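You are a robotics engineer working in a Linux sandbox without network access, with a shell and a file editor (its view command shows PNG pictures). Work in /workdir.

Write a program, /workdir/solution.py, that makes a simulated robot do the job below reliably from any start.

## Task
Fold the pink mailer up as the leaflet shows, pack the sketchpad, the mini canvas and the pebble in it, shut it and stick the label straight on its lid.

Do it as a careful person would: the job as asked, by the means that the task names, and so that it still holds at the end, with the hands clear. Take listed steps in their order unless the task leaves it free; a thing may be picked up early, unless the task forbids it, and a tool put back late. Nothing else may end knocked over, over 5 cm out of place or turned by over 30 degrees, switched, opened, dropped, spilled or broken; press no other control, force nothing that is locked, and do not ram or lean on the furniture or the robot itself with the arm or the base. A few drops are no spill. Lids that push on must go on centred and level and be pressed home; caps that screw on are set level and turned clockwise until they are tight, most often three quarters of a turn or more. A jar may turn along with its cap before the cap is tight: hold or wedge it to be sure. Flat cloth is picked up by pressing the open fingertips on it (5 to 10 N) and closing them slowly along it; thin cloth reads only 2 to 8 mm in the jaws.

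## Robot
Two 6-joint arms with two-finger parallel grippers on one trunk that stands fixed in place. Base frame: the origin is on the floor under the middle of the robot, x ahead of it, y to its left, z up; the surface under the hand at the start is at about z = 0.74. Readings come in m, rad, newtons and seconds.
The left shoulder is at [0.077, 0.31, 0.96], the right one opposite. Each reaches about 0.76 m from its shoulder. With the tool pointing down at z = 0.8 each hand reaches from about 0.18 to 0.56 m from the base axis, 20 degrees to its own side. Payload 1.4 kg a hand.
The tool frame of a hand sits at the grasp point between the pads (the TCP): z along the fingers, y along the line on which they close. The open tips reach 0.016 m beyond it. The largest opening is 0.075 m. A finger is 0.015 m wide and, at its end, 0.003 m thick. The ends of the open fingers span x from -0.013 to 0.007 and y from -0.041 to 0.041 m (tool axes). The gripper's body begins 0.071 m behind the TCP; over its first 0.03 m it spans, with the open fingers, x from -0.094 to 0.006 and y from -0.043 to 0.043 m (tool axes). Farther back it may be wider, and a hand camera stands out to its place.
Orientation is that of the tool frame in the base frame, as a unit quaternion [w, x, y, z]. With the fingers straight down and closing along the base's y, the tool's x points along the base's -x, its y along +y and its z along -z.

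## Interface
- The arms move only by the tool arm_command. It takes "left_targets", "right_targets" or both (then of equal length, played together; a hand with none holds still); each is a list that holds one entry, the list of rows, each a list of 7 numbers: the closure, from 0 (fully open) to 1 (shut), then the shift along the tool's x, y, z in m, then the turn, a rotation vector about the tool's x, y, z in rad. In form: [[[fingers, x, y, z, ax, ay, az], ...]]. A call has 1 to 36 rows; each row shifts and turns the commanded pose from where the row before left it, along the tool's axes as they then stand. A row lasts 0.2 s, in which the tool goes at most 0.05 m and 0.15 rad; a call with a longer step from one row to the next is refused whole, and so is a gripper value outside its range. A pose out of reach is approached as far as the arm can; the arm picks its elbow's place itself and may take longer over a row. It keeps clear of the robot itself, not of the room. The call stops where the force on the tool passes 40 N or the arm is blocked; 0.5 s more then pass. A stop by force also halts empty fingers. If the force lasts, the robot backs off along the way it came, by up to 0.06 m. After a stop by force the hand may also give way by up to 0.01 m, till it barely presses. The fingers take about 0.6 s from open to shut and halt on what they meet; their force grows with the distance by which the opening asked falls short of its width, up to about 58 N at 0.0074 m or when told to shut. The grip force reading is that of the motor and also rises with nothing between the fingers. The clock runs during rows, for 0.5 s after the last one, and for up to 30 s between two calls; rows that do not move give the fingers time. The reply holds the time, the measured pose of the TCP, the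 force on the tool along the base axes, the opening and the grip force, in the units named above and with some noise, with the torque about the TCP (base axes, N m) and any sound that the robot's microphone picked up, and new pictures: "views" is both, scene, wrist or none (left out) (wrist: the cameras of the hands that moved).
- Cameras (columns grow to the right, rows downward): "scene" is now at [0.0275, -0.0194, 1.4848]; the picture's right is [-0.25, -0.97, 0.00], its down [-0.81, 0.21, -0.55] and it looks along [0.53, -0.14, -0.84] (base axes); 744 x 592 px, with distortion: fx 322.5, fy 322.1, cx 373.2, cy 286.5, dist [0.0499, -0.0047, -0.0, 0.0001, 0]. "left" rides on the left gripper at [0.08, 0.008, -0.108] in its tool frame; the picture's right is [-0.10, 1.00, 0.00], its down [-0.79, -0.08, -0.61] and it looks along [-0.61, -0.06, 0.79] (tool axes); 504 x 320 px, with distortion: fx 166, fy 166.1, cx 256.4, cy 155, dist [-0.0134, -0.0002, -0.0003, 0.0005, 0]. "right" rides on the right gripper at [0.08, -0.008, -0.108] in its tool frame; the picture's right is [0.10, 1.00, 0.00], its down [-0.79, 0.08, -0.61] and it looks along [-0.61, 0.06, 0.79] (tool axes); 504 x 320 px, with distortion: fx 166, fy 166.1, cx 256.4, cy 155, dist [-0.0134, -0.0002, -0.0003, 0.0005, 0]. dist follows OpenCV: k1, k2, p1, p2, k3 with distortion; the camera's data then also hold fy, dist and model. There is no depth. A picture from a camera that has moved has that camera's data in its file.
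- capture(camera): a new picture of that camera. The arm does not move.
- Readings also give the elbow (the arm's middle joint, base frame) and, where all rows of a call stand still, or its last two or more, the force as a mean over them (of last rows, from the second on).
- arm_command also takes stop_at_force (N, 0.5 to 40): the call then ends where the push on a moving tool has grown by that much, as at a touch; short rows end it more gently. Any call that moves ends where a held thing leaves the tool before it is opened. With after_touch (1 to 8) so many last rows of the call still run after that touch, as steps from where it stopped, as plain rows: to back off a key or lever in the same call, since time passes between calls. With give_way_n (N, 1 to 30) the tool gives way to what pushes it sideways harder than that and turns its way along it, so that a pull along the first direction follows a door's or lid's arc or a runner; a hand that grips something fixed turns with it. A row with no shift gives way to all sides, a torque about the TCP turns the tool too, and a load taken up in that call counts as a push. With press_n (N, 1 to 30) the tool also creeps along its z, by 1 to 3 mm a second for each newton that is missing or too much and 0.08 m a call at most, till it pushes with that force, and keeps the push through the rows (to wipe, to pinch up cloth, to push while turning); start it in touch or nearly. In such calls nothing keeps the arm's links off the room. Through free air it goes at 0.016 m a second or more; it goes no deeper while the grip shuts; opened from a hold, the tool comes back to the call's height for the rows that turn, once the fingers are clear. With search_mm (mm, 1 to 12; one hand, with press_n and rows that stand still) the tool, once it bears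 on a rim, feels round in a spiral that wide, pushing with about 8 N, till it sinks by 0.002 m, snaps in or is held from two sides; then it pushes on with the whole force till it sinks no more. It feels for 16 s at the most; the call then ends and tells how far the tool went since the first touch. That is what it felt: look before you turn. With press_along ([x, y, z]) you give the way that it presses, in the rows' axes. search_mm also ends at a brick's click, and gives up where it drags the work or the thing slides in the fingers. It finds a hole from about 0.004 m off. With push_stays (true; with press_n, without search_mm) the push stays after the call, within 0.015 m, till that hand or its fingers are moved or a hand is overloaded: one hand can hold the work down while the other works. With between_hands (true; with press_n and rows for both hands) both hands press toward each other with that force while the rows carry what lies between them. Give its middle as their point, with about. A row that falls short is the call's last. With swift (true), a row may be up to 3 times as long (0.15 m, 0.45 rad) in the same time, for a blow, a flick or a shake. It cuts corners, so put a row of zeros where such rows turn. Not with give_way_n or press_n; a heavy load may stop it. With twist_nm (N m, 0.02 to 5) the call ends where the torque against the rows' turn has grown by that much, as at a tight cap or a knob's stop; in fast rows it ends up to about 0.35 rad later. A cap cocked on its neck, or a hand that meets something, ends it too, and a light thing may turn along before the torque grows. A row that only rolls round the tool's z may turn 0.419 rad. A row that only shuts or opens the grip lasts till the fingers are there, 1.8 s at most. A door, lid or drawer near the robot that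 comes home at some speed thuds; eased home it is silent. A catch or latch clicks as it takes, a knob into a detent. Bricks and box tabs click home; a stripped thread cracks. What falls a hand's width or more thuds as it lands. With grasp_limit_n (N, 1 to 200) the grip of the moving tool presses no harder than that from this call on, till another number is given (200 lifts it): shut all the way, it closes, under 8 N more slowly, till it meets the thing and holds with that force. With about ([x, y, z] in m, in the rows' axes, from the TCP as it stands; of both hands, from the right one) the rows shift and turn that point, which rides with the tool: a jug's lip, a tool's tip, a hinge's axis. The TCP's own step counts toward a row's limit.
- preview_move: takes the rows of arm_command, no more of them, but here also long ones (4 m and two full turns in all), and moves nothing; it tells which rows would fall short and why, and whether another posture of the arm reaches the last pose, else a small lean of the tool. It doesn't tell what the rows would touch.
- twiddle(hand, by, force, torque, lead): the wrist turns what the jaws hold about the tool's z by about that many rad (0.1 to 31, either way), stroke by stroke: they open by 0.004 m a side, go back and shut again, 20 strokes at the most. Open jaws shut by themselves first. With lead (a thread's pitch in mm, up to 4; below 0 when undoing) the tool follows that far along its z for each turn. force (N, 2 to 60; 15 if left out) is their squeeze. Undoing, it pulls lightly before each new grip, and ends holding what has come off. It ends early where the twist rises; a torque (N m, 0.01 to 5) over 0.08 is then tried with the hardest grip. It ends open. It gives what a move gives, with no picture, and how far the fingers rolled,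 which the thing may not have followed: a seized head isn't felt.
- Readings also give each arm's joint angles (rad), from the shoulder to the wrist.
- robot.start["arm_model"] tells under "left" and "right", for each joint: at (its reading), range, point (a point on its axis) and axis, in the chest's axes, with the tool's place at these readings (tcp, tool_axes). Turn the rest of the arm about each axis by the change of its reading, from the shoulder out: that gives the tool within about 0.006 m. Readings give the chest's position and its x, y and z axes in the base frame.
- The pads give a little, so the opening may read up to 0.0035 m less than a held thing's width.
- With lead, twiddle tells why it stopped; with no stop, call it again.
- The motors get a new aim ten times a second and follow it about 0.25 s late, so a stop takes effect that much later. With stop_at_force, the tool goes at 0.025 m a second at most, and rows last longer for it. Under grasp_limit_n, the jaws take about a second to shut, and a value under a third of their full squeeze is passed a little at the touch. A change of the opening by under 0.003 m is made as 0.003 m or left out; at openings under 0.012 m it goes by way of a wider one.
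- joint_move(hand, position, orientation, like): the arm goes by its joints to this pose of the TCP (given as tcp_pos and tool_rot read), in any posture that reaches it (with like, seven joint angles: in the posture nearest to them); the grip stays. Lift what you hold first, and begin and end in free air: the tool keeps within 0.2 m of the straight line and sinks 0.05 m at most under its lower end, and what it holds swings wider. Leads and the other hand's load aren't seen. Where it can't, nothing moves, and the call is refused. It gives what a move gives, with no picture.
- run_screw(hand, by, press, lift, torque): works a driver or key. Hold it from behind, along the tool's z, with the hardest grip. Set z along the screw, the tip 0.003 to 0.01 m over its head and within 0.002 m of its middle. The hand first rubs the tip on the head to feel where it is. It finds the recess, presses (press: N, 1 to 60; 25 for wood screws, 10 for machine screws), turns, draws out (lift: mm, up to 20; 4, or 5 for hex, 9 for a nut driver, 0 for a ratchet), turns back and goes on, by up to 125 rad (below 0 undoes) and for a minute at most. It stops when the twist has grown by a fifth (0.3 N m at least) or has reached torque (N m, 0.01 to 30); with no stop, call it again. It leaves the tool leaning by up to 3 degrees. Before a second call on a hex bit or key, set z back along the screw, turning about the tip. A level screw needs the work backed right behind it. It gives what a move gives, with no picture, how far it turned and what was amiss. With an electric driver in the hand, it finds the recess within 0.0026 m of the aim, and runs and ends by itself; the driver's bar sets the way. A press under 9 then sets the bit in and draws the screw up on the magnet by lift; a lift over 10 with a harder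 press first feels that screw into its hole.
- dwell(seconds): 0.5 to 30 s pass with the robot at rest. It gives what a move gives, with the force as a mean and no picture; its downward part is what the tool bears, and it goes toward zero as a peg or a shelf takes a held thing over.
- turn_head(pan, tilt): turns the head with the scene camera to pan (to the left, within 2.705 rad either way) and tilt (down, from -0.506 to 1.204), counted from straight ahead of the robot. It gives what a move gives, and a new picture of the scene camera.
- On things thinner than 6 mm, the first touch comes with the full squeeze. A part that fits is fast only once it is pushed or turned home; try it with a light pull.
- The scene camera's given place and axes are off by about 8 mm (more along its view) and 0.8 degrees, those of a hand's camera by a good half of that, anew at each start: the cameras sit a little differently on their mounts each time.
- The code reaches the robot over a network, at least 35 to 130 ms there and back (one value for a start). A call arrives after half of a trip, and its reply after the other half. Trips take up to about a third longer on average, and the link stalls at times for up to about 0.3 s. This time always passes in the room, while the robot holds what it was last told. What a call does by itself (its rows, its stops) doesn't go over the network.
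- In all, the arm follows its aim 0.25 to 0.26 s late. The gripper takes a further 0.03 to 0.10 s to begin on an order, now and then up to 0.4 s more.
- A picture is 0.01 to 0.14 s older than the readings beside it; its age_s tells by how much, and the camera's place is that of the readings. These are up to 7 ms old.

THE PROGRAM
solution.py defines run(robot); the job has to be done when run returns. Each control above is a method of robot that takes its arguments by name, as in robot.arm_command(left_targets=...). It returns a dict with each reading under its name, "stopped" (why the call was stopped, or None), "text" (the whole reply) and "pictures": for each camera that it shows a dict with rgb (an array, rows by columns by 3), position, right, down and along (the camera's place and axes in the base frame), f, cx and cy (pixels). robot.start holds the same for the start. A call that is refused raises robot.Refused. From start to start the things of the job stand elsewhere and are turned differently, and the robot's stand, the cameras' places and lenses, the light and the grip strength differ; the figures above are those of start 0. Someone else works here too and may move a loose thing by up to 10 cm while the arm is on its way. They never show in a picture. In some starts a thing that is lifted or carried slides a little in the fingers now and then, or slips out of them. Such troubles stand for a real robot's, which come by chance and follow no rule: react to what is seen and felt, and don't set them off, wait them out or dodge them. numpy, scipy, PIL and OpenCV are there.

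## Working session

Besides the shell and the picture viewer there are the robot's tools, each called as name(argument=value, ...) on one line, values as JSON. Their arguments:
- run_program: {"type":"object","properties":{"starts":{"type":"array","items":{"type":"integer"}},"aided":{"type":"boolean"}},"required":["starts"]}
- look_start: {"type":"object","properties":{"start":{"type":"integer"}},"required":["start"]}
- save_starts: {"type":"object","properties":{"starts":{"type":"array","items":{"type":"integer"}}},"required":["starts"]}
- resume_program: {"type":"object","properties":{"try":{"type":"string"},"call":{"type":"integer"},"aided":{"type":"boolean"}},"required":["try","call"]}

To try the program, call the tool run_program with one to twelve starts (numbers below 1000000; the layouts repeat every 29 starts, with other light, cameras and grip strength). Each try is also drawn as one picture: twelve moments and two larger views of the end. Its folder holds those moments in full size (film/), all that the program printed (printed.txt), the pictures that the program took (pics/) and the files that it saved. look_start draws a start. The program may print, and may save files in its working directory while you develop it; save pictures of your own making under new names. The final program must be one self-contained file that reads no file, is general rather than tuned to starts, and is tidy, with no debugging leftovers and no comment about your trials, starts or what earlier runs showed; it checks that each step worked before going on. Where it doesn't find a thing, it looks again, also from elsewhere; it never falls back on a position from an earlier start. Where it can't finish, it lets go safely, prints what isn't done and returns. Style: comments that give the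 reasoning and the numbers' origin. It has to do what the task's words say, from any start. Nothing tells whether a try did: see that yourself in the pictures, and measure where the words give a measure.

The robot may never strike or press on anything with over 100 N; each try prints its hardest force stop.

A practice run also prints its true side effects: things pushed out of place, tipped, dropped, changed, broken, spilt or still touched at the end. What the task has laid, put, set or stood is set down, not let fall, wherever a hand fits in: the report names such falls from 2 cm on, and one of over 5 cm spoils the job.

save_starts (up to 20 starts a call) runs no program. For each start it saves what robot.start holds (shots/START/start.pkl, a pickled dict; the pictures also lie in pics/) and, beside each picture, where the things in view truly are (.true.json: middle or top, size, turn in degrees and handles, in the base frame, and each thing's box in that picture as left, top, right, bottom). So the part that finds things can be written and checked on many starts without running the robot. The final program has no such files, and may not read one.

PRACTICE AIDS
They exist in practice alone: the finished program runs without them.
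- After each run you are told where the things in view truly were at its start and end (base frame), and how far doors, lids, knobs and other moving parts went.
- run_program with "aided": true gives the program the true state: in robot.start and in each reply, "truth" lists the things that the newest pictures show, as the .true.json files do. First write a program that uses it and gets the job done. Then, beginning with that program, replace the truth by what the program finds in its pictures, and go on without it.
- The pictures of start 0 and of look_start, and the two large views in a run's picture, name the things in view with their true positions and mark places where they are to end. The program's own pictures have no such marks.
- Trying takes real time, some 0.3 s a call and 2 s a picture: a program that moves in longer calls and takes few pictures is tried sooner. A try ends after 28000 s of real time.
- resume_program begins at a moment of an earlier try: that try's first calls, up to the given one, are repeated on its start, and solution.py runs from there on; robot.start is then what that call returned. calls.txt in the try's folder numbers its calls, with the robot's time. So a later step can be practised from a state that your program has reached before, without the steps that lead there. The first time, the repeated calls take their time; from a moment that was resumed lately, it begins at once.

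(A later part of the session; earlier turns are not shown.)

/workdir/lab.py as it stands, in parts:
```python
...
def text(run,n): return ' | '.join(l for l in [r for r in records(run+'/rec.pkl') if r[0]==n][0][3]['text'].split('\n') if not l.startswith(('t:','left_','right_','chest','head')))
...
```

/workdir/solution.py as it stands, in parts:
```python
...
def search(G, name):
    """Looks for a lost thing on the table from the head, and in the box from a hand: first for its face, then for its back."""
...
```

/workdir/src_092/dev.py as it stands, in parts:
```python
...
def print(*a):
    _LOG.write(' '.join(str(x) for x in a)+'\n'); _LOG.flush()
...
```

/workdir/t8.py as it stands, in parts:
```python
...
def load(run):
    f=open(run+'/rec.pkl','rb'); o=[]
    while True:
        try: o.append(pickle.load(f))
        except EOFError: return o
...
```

View /workdir/runs/093_start136/film.png

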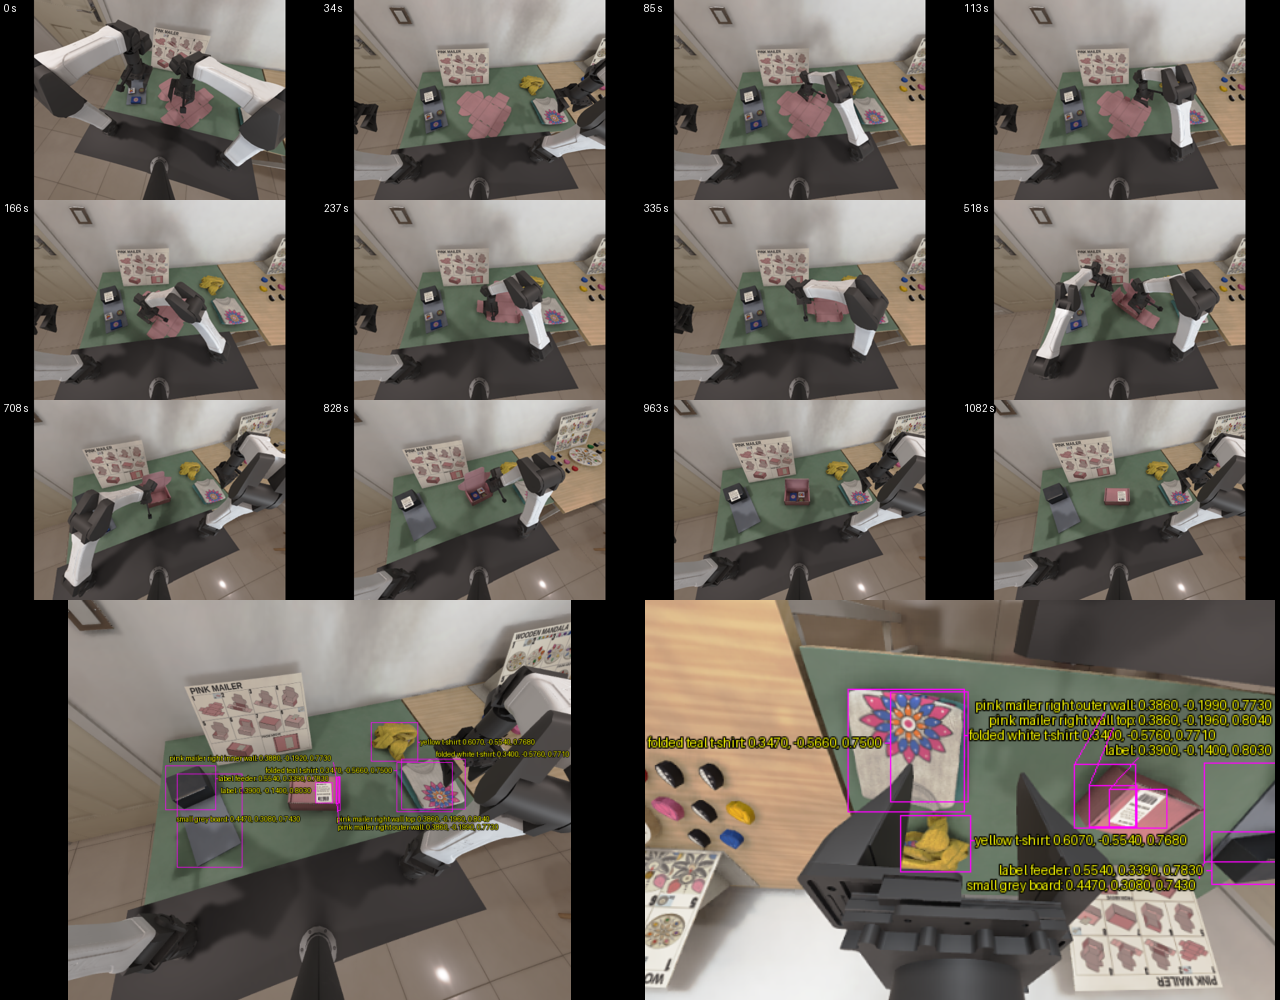

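View /workdir/runs/093_start135/film.png

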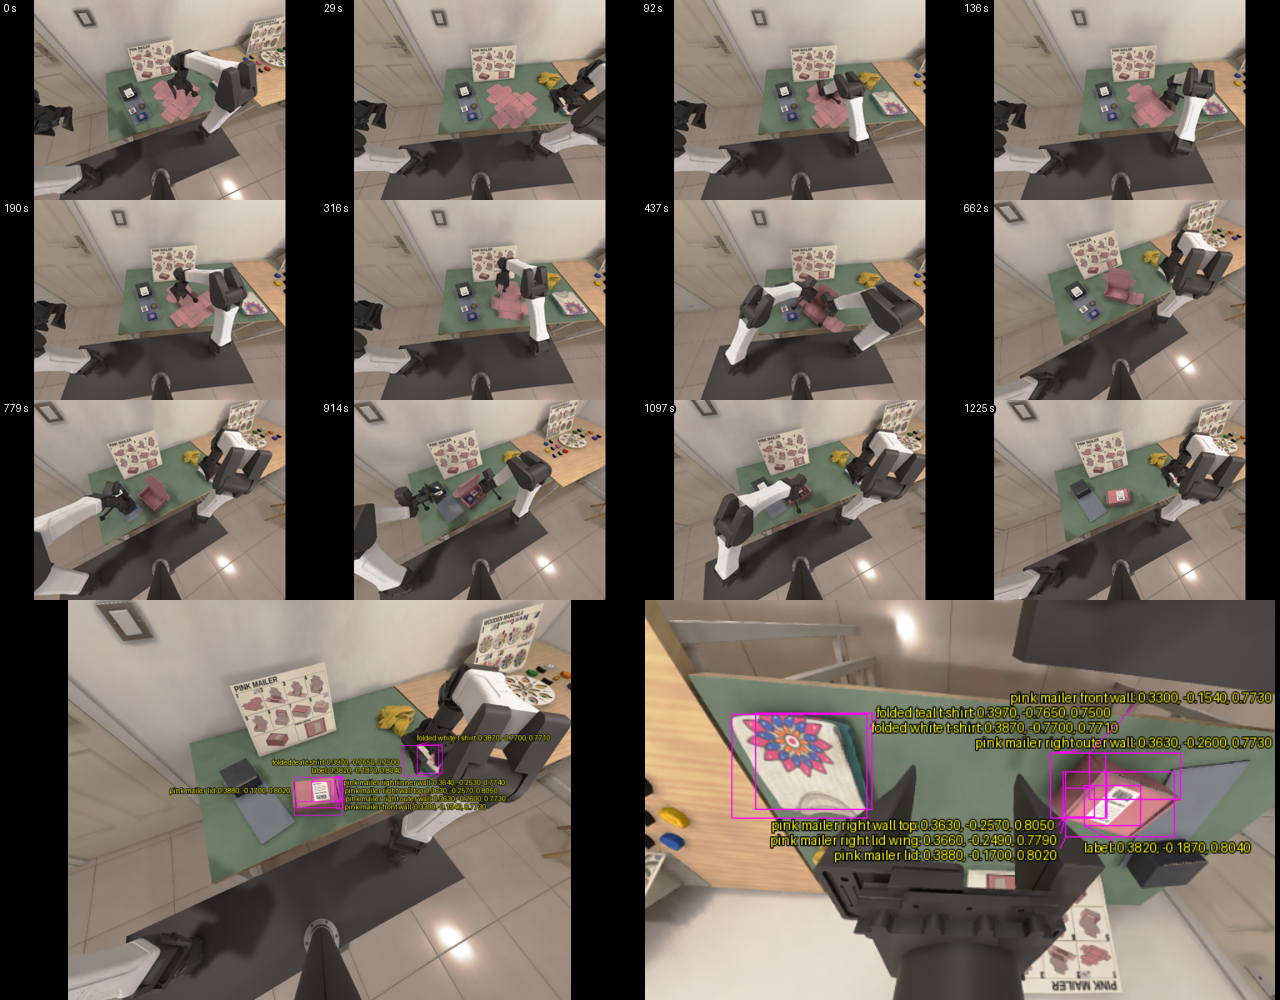

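View /workdir/runs/093_start134/film.png

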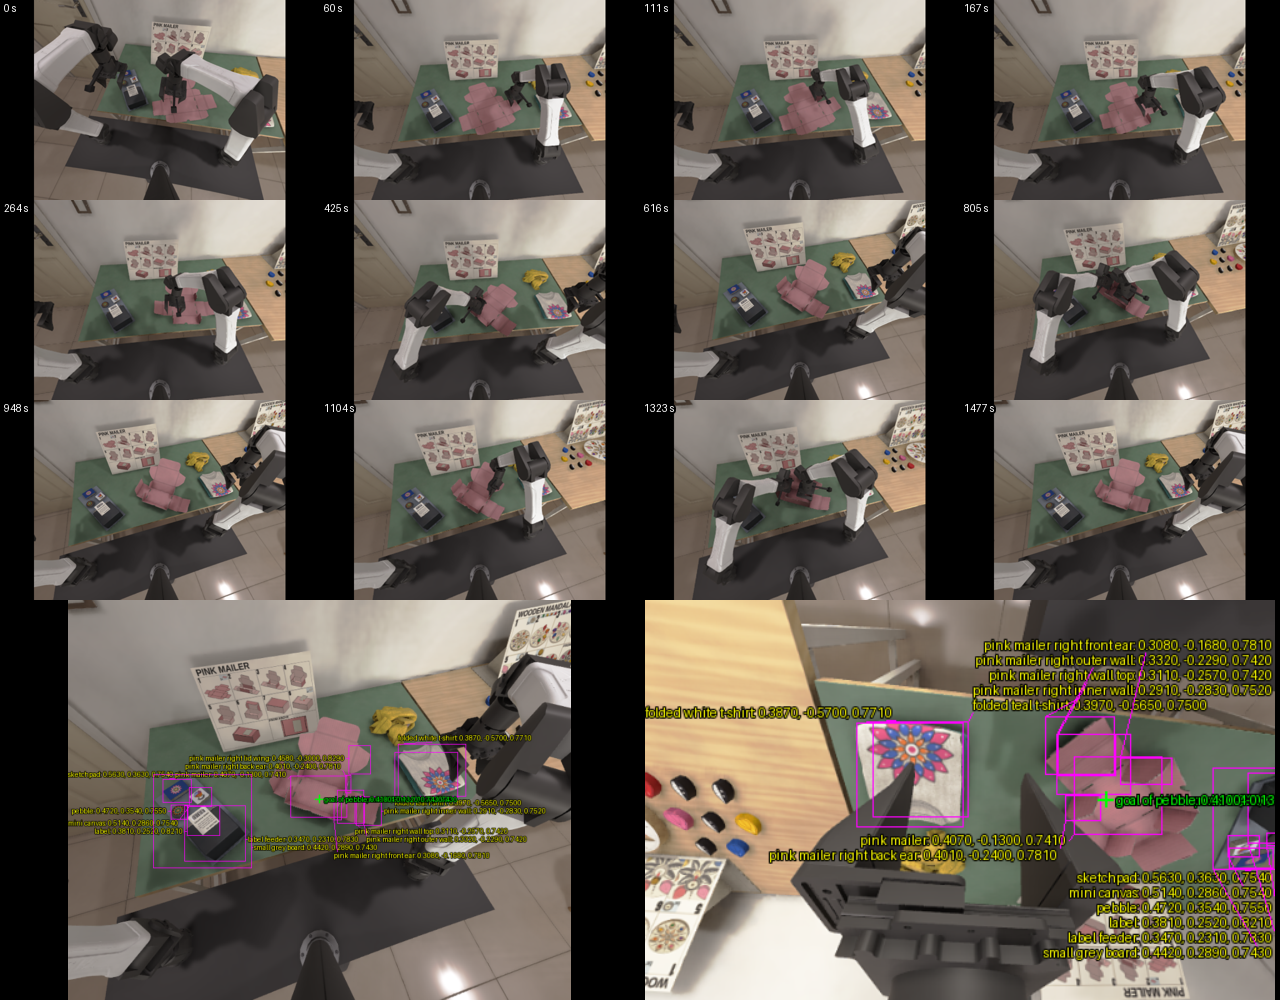

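```bash
cd /workdir; grep -n "^LABEL_ON_LID" -B3 -A2 solution.py
python3 - <<'E'
from PIL import Image
import glob,re
ims=[]
for s in (136,135,166,128):
    fs=sorted(glob.glob(f'runs/093_start{s}/pics/*.png'),key=lambda f:int(re.search(r'/(\d+)_',f.split('pics')[1]).group(1)))
    print(s,[f.split('/')[-1] for f in fs[-8:]])
    ims.append(Image.open(fs[-1]).convert('RGB').resize((756,480),Image.LANCZOS))
W=Image.new('RGB',(1512,960))
for i,im in enumerate(ims): W.paste(im,(756*(i%2),480*(i//2)))
W.save('m1.png')
import numpy as np
# label skew from the true places: the box's long axis is square to the line from the right outer wall to the lid's middle
for s,lab,wall,lid in [(129,-121,(.362,-.242),(.408,-.16)),(131,-150,(.362,-.261),(.444,-.215)),(132,75,(.359,-.216),(.383,-.126)),(133,-105,(.401,-.244),(.424,-.153)),(135,-105,(.363,-.26),(.388,-.17))]:
    a=np.degrees(np.arctan2(lid[1]-wall[1],lid[0]-wall[0])); print(s,round((lab-a+90)%180-90,1))
E
```

```text
2640-#
2641-# The label's frame has Y along its long side, pointing into the feeder. Its first 24 mm stand out over the feeder's lip.
2642-
2643:LABEL_ON_LID = np.array([.02, 0, .0655])     # as the leaflet shows it: right of the lid's middle, its long side along Y
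2644-
2645-
136 ['491_right.png', '494_right.png', '501_right.png', '505_left.png', '513_right.png', '516_right.png', '534_right.png', '535_right.png']
135 ['587_right.png', '590_right.png', '597_right.png', '600_left.png', '610_right.png', '613_right.png', '630_right.png', '631_right.png']
166 ['499_right.png', '502_right.png', '509_right.png', '513_left.png', '521_right.png', '524_right.png', '542_right.png', '543_right.png']
128 ['486_right.png', '489_right.png', '496_right.png', '500_left.png', '508_right.png', '511_right.png', '529_right.png', '530_right.png']
129 -1.7
131 0.7
132 -0.1
133 -0.8
135 0.5
```

View /workdir/m1.png

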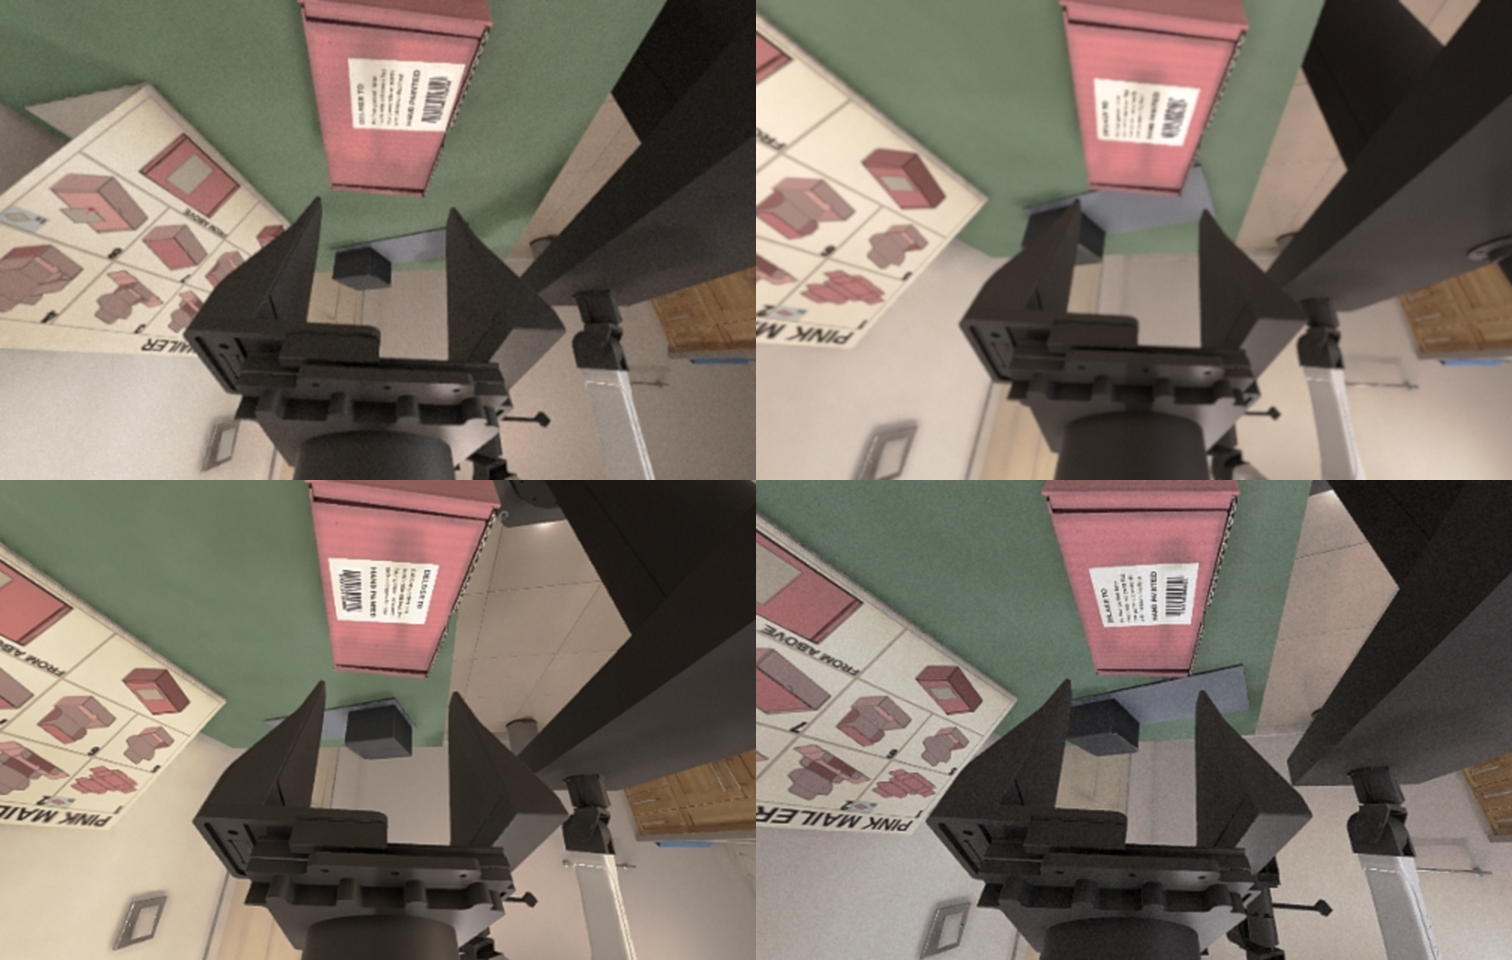

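```bash
cd /workdir; python3 - <<'E'
from PIL import Image
a=Image.open('runs/093_start136/pics/535_right.png').convert('RGB').crop((190,0,340,140)).resize((750,700),Image.BICUBIC)
b=Image.open('runs/093_start136/film/11_1082s.png').convert('RGB'); print(b.size)
w,h=b.size; cx,cy=.492*w,.48*h; r=.075*w
b=b.crop((int(cx-r),int(cy-r),int(cx+r),int(cy+r))).resize((700,700),Image.BICUBIC)
W=Image.new('RGB',(1450,700)); W.paste(a,(0,0)); W.paste(b,(750,0)); W.save('m2.png')
import json,glob
for f in glob.glob('shots/0/**/*scene*.true.json',recursive=True)[:1]:
    d=json.load(open(f)); d=d if isinstance(d,list) else d.get('things',d)
    for t in d:
        s=json.dumps(t)
        if '"label"' in s or 'mailer lid"' in s or 'front wall"' in s: print(s[:300])
E
grep -n "not as it was thought" -B22 -A3 solution.py | head -70
```

```text
(640, 400)
{"name": "label", "centre": [0.542, 0.138, 0.821], "size": [0.06, 0.085, 0.0], "yaw": -85.0, "tilt": 0, "foot_top_z": [0.82, 0.822], "box": [245, 263, 275, 296]}
{"name": "pink mailer front wall", "centre": [0.321, -0.221, 0.741], "moves": "turns", "axis": [-0.17, 0.99, 0.0], "pivot": [0.352, -0.216, 0.741], "now": 0.0, "shut_open": [90.0, 0.0], "box": [383, 314, 459, 363]}
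1110-        root = np.linalg.cholesky(J @ doubt @ J.T)
1111-        fit, angles = fit_mailer(G.box, view, carrier, mount, root, loose or {}, guesses)
1112-        if best is None or fit.hits - fit.misses > best[0].hits - best[0].misses + 10:
1113-            best = fit, angles, doubt, root
1114-        if fit.hits > 4 * fit.misses:
1115-            break
1116-    fit, angles, doubt, root = best
1117-    good = fit.hits > max(50, 15 + 1.6 * fit.misses)
1118-    if good:
1119-        gain = doubt @ J.T @ np.linalg.inv(root.T)
1120-        change = gain @ fit.change[:9]
1121-        G.doubt = doubt - gain @ (np.eye(9) - fit.doubt[:9, :9]) @ gain.T
1122-        G.left.correct(change[:12])
1123-        G.right.correct(change[12:24])
1124-        G.head_error = G.head_error @ nudge(change[24:30])
1125-        G.box.place = G.box.place + change[30:]
1126-        G.box.bend(dict(zip(NAMES, angles)))
1127-    return good
1128-
1129-
1130-def look(G, arm, slide=.004, loose=None, guesses=({},)):
1131-    if not sight(G, arm, slide, loose, guesses):
1132:        raise Trouble('the mailer is not as it was thought to be')
1133-
1134-
1135-def check(G, arm, slide=.004):
```

View /workdir/m2.png

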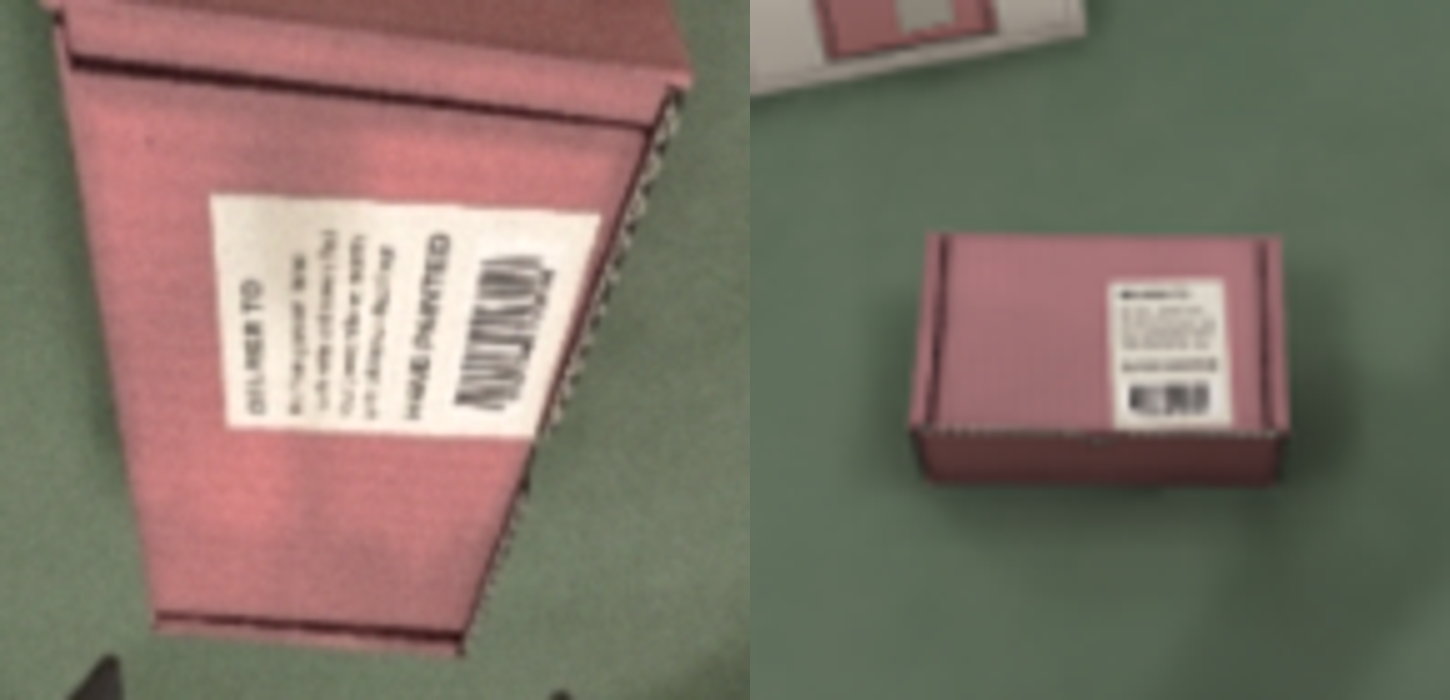

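```bash
cd /workdir; cmp solution.py runs/093_start136/solution.py && echo "solution.py = the build that ran"; cp solution.py final_093.py
python3 - <<'E'
from PIL import Image, ImageDraw
import glob
W=Image.new('RGB',(1600,1120))
for i,s in enumerate((166,128,129,130,131,132,133)):
    fs=sorted(glob.glob(f'runs/093_start{s}/film/*.png'))[-4:]
    for j,f in enumerate(fs):
        im=Image.open(f).convert('RGB').crop((200,110,420,270)).resize((200*1,160),Image.LANCZOS) if 0 else Image.open(f).convert('RGB').crop((190,120,420,281)).resize((400,280),Image.LANCZOS)
        if j in (1,3):
            ImageDraw.Draw(im).text((4,4),f'{s} {f.split("/")[-1]}',fill='yellow')
            W.paste(im,(800*(i%2)+400*(j//2),280*(i//2)))
W.save('m1.png')
E
grep -c . runs/093_start134/calls.txt; grep -i -l "slip\|left the tool\|thud" runs/093_start*/calls.txt runs/093_start*/printed.txt; grep -n "open(\|np.load\|pickle\|truth" solution.py
```

```text
solution.py = the build that ran
706
runs/093_start135/printed.txt
```

View /workdir/m1.png

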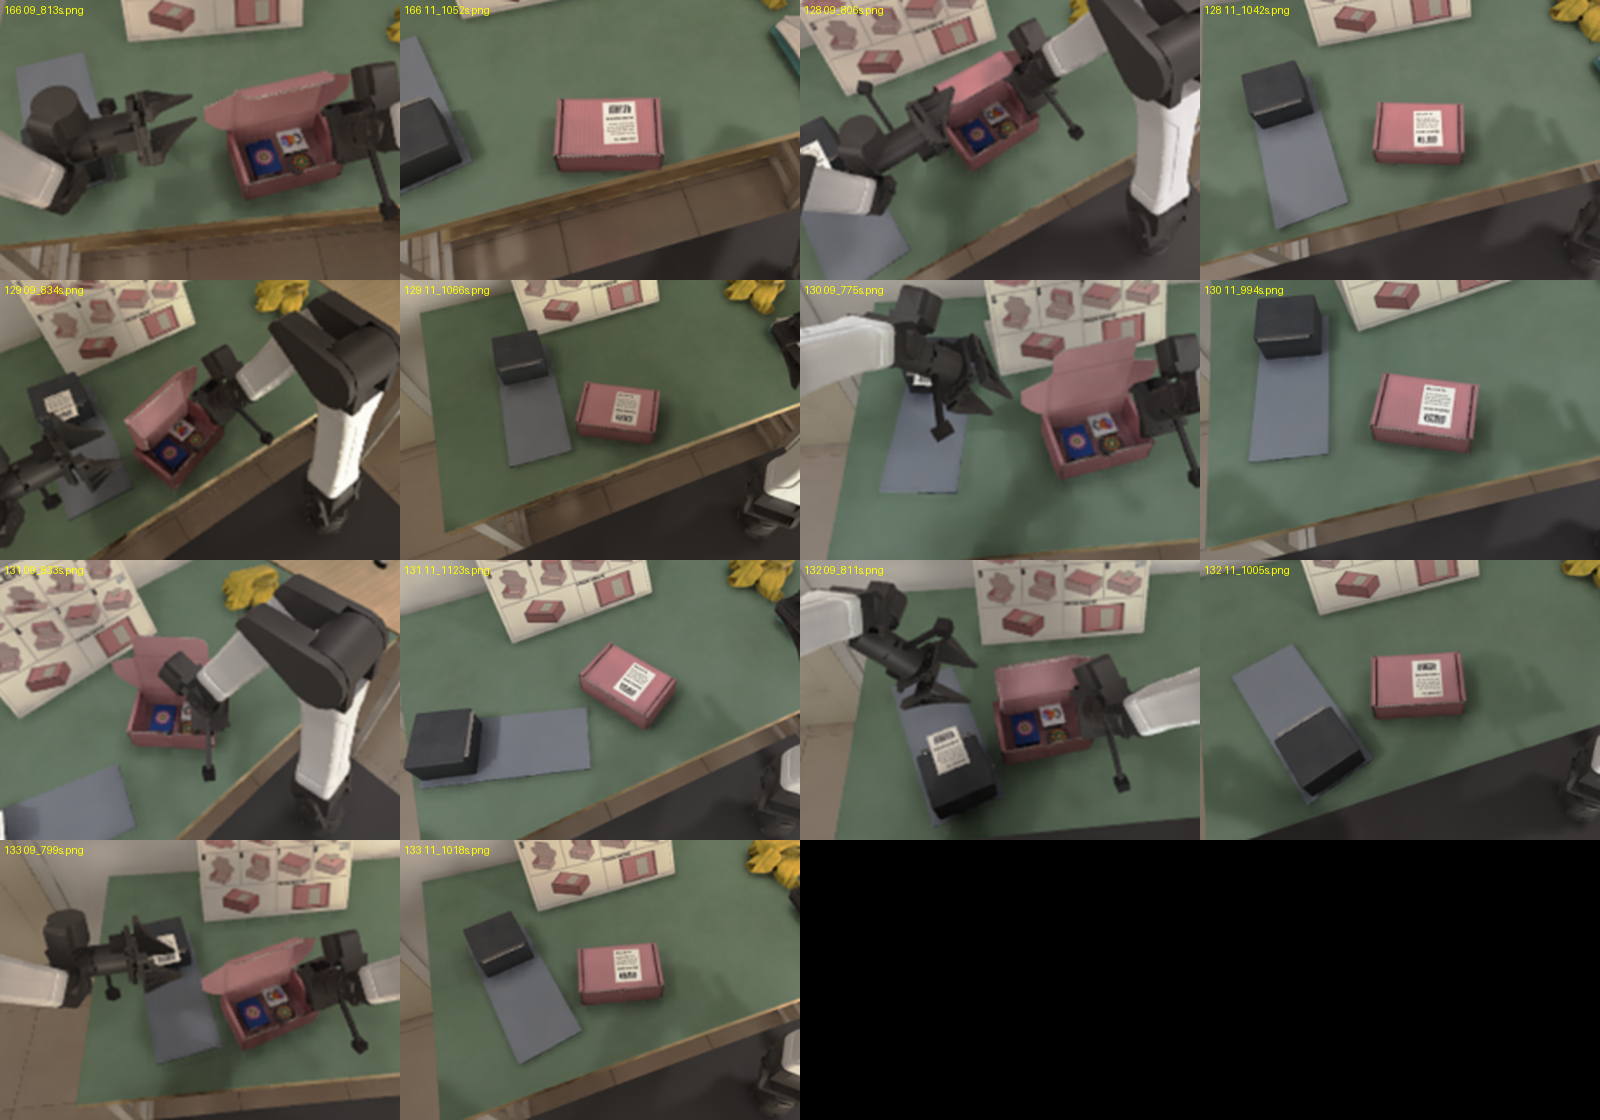

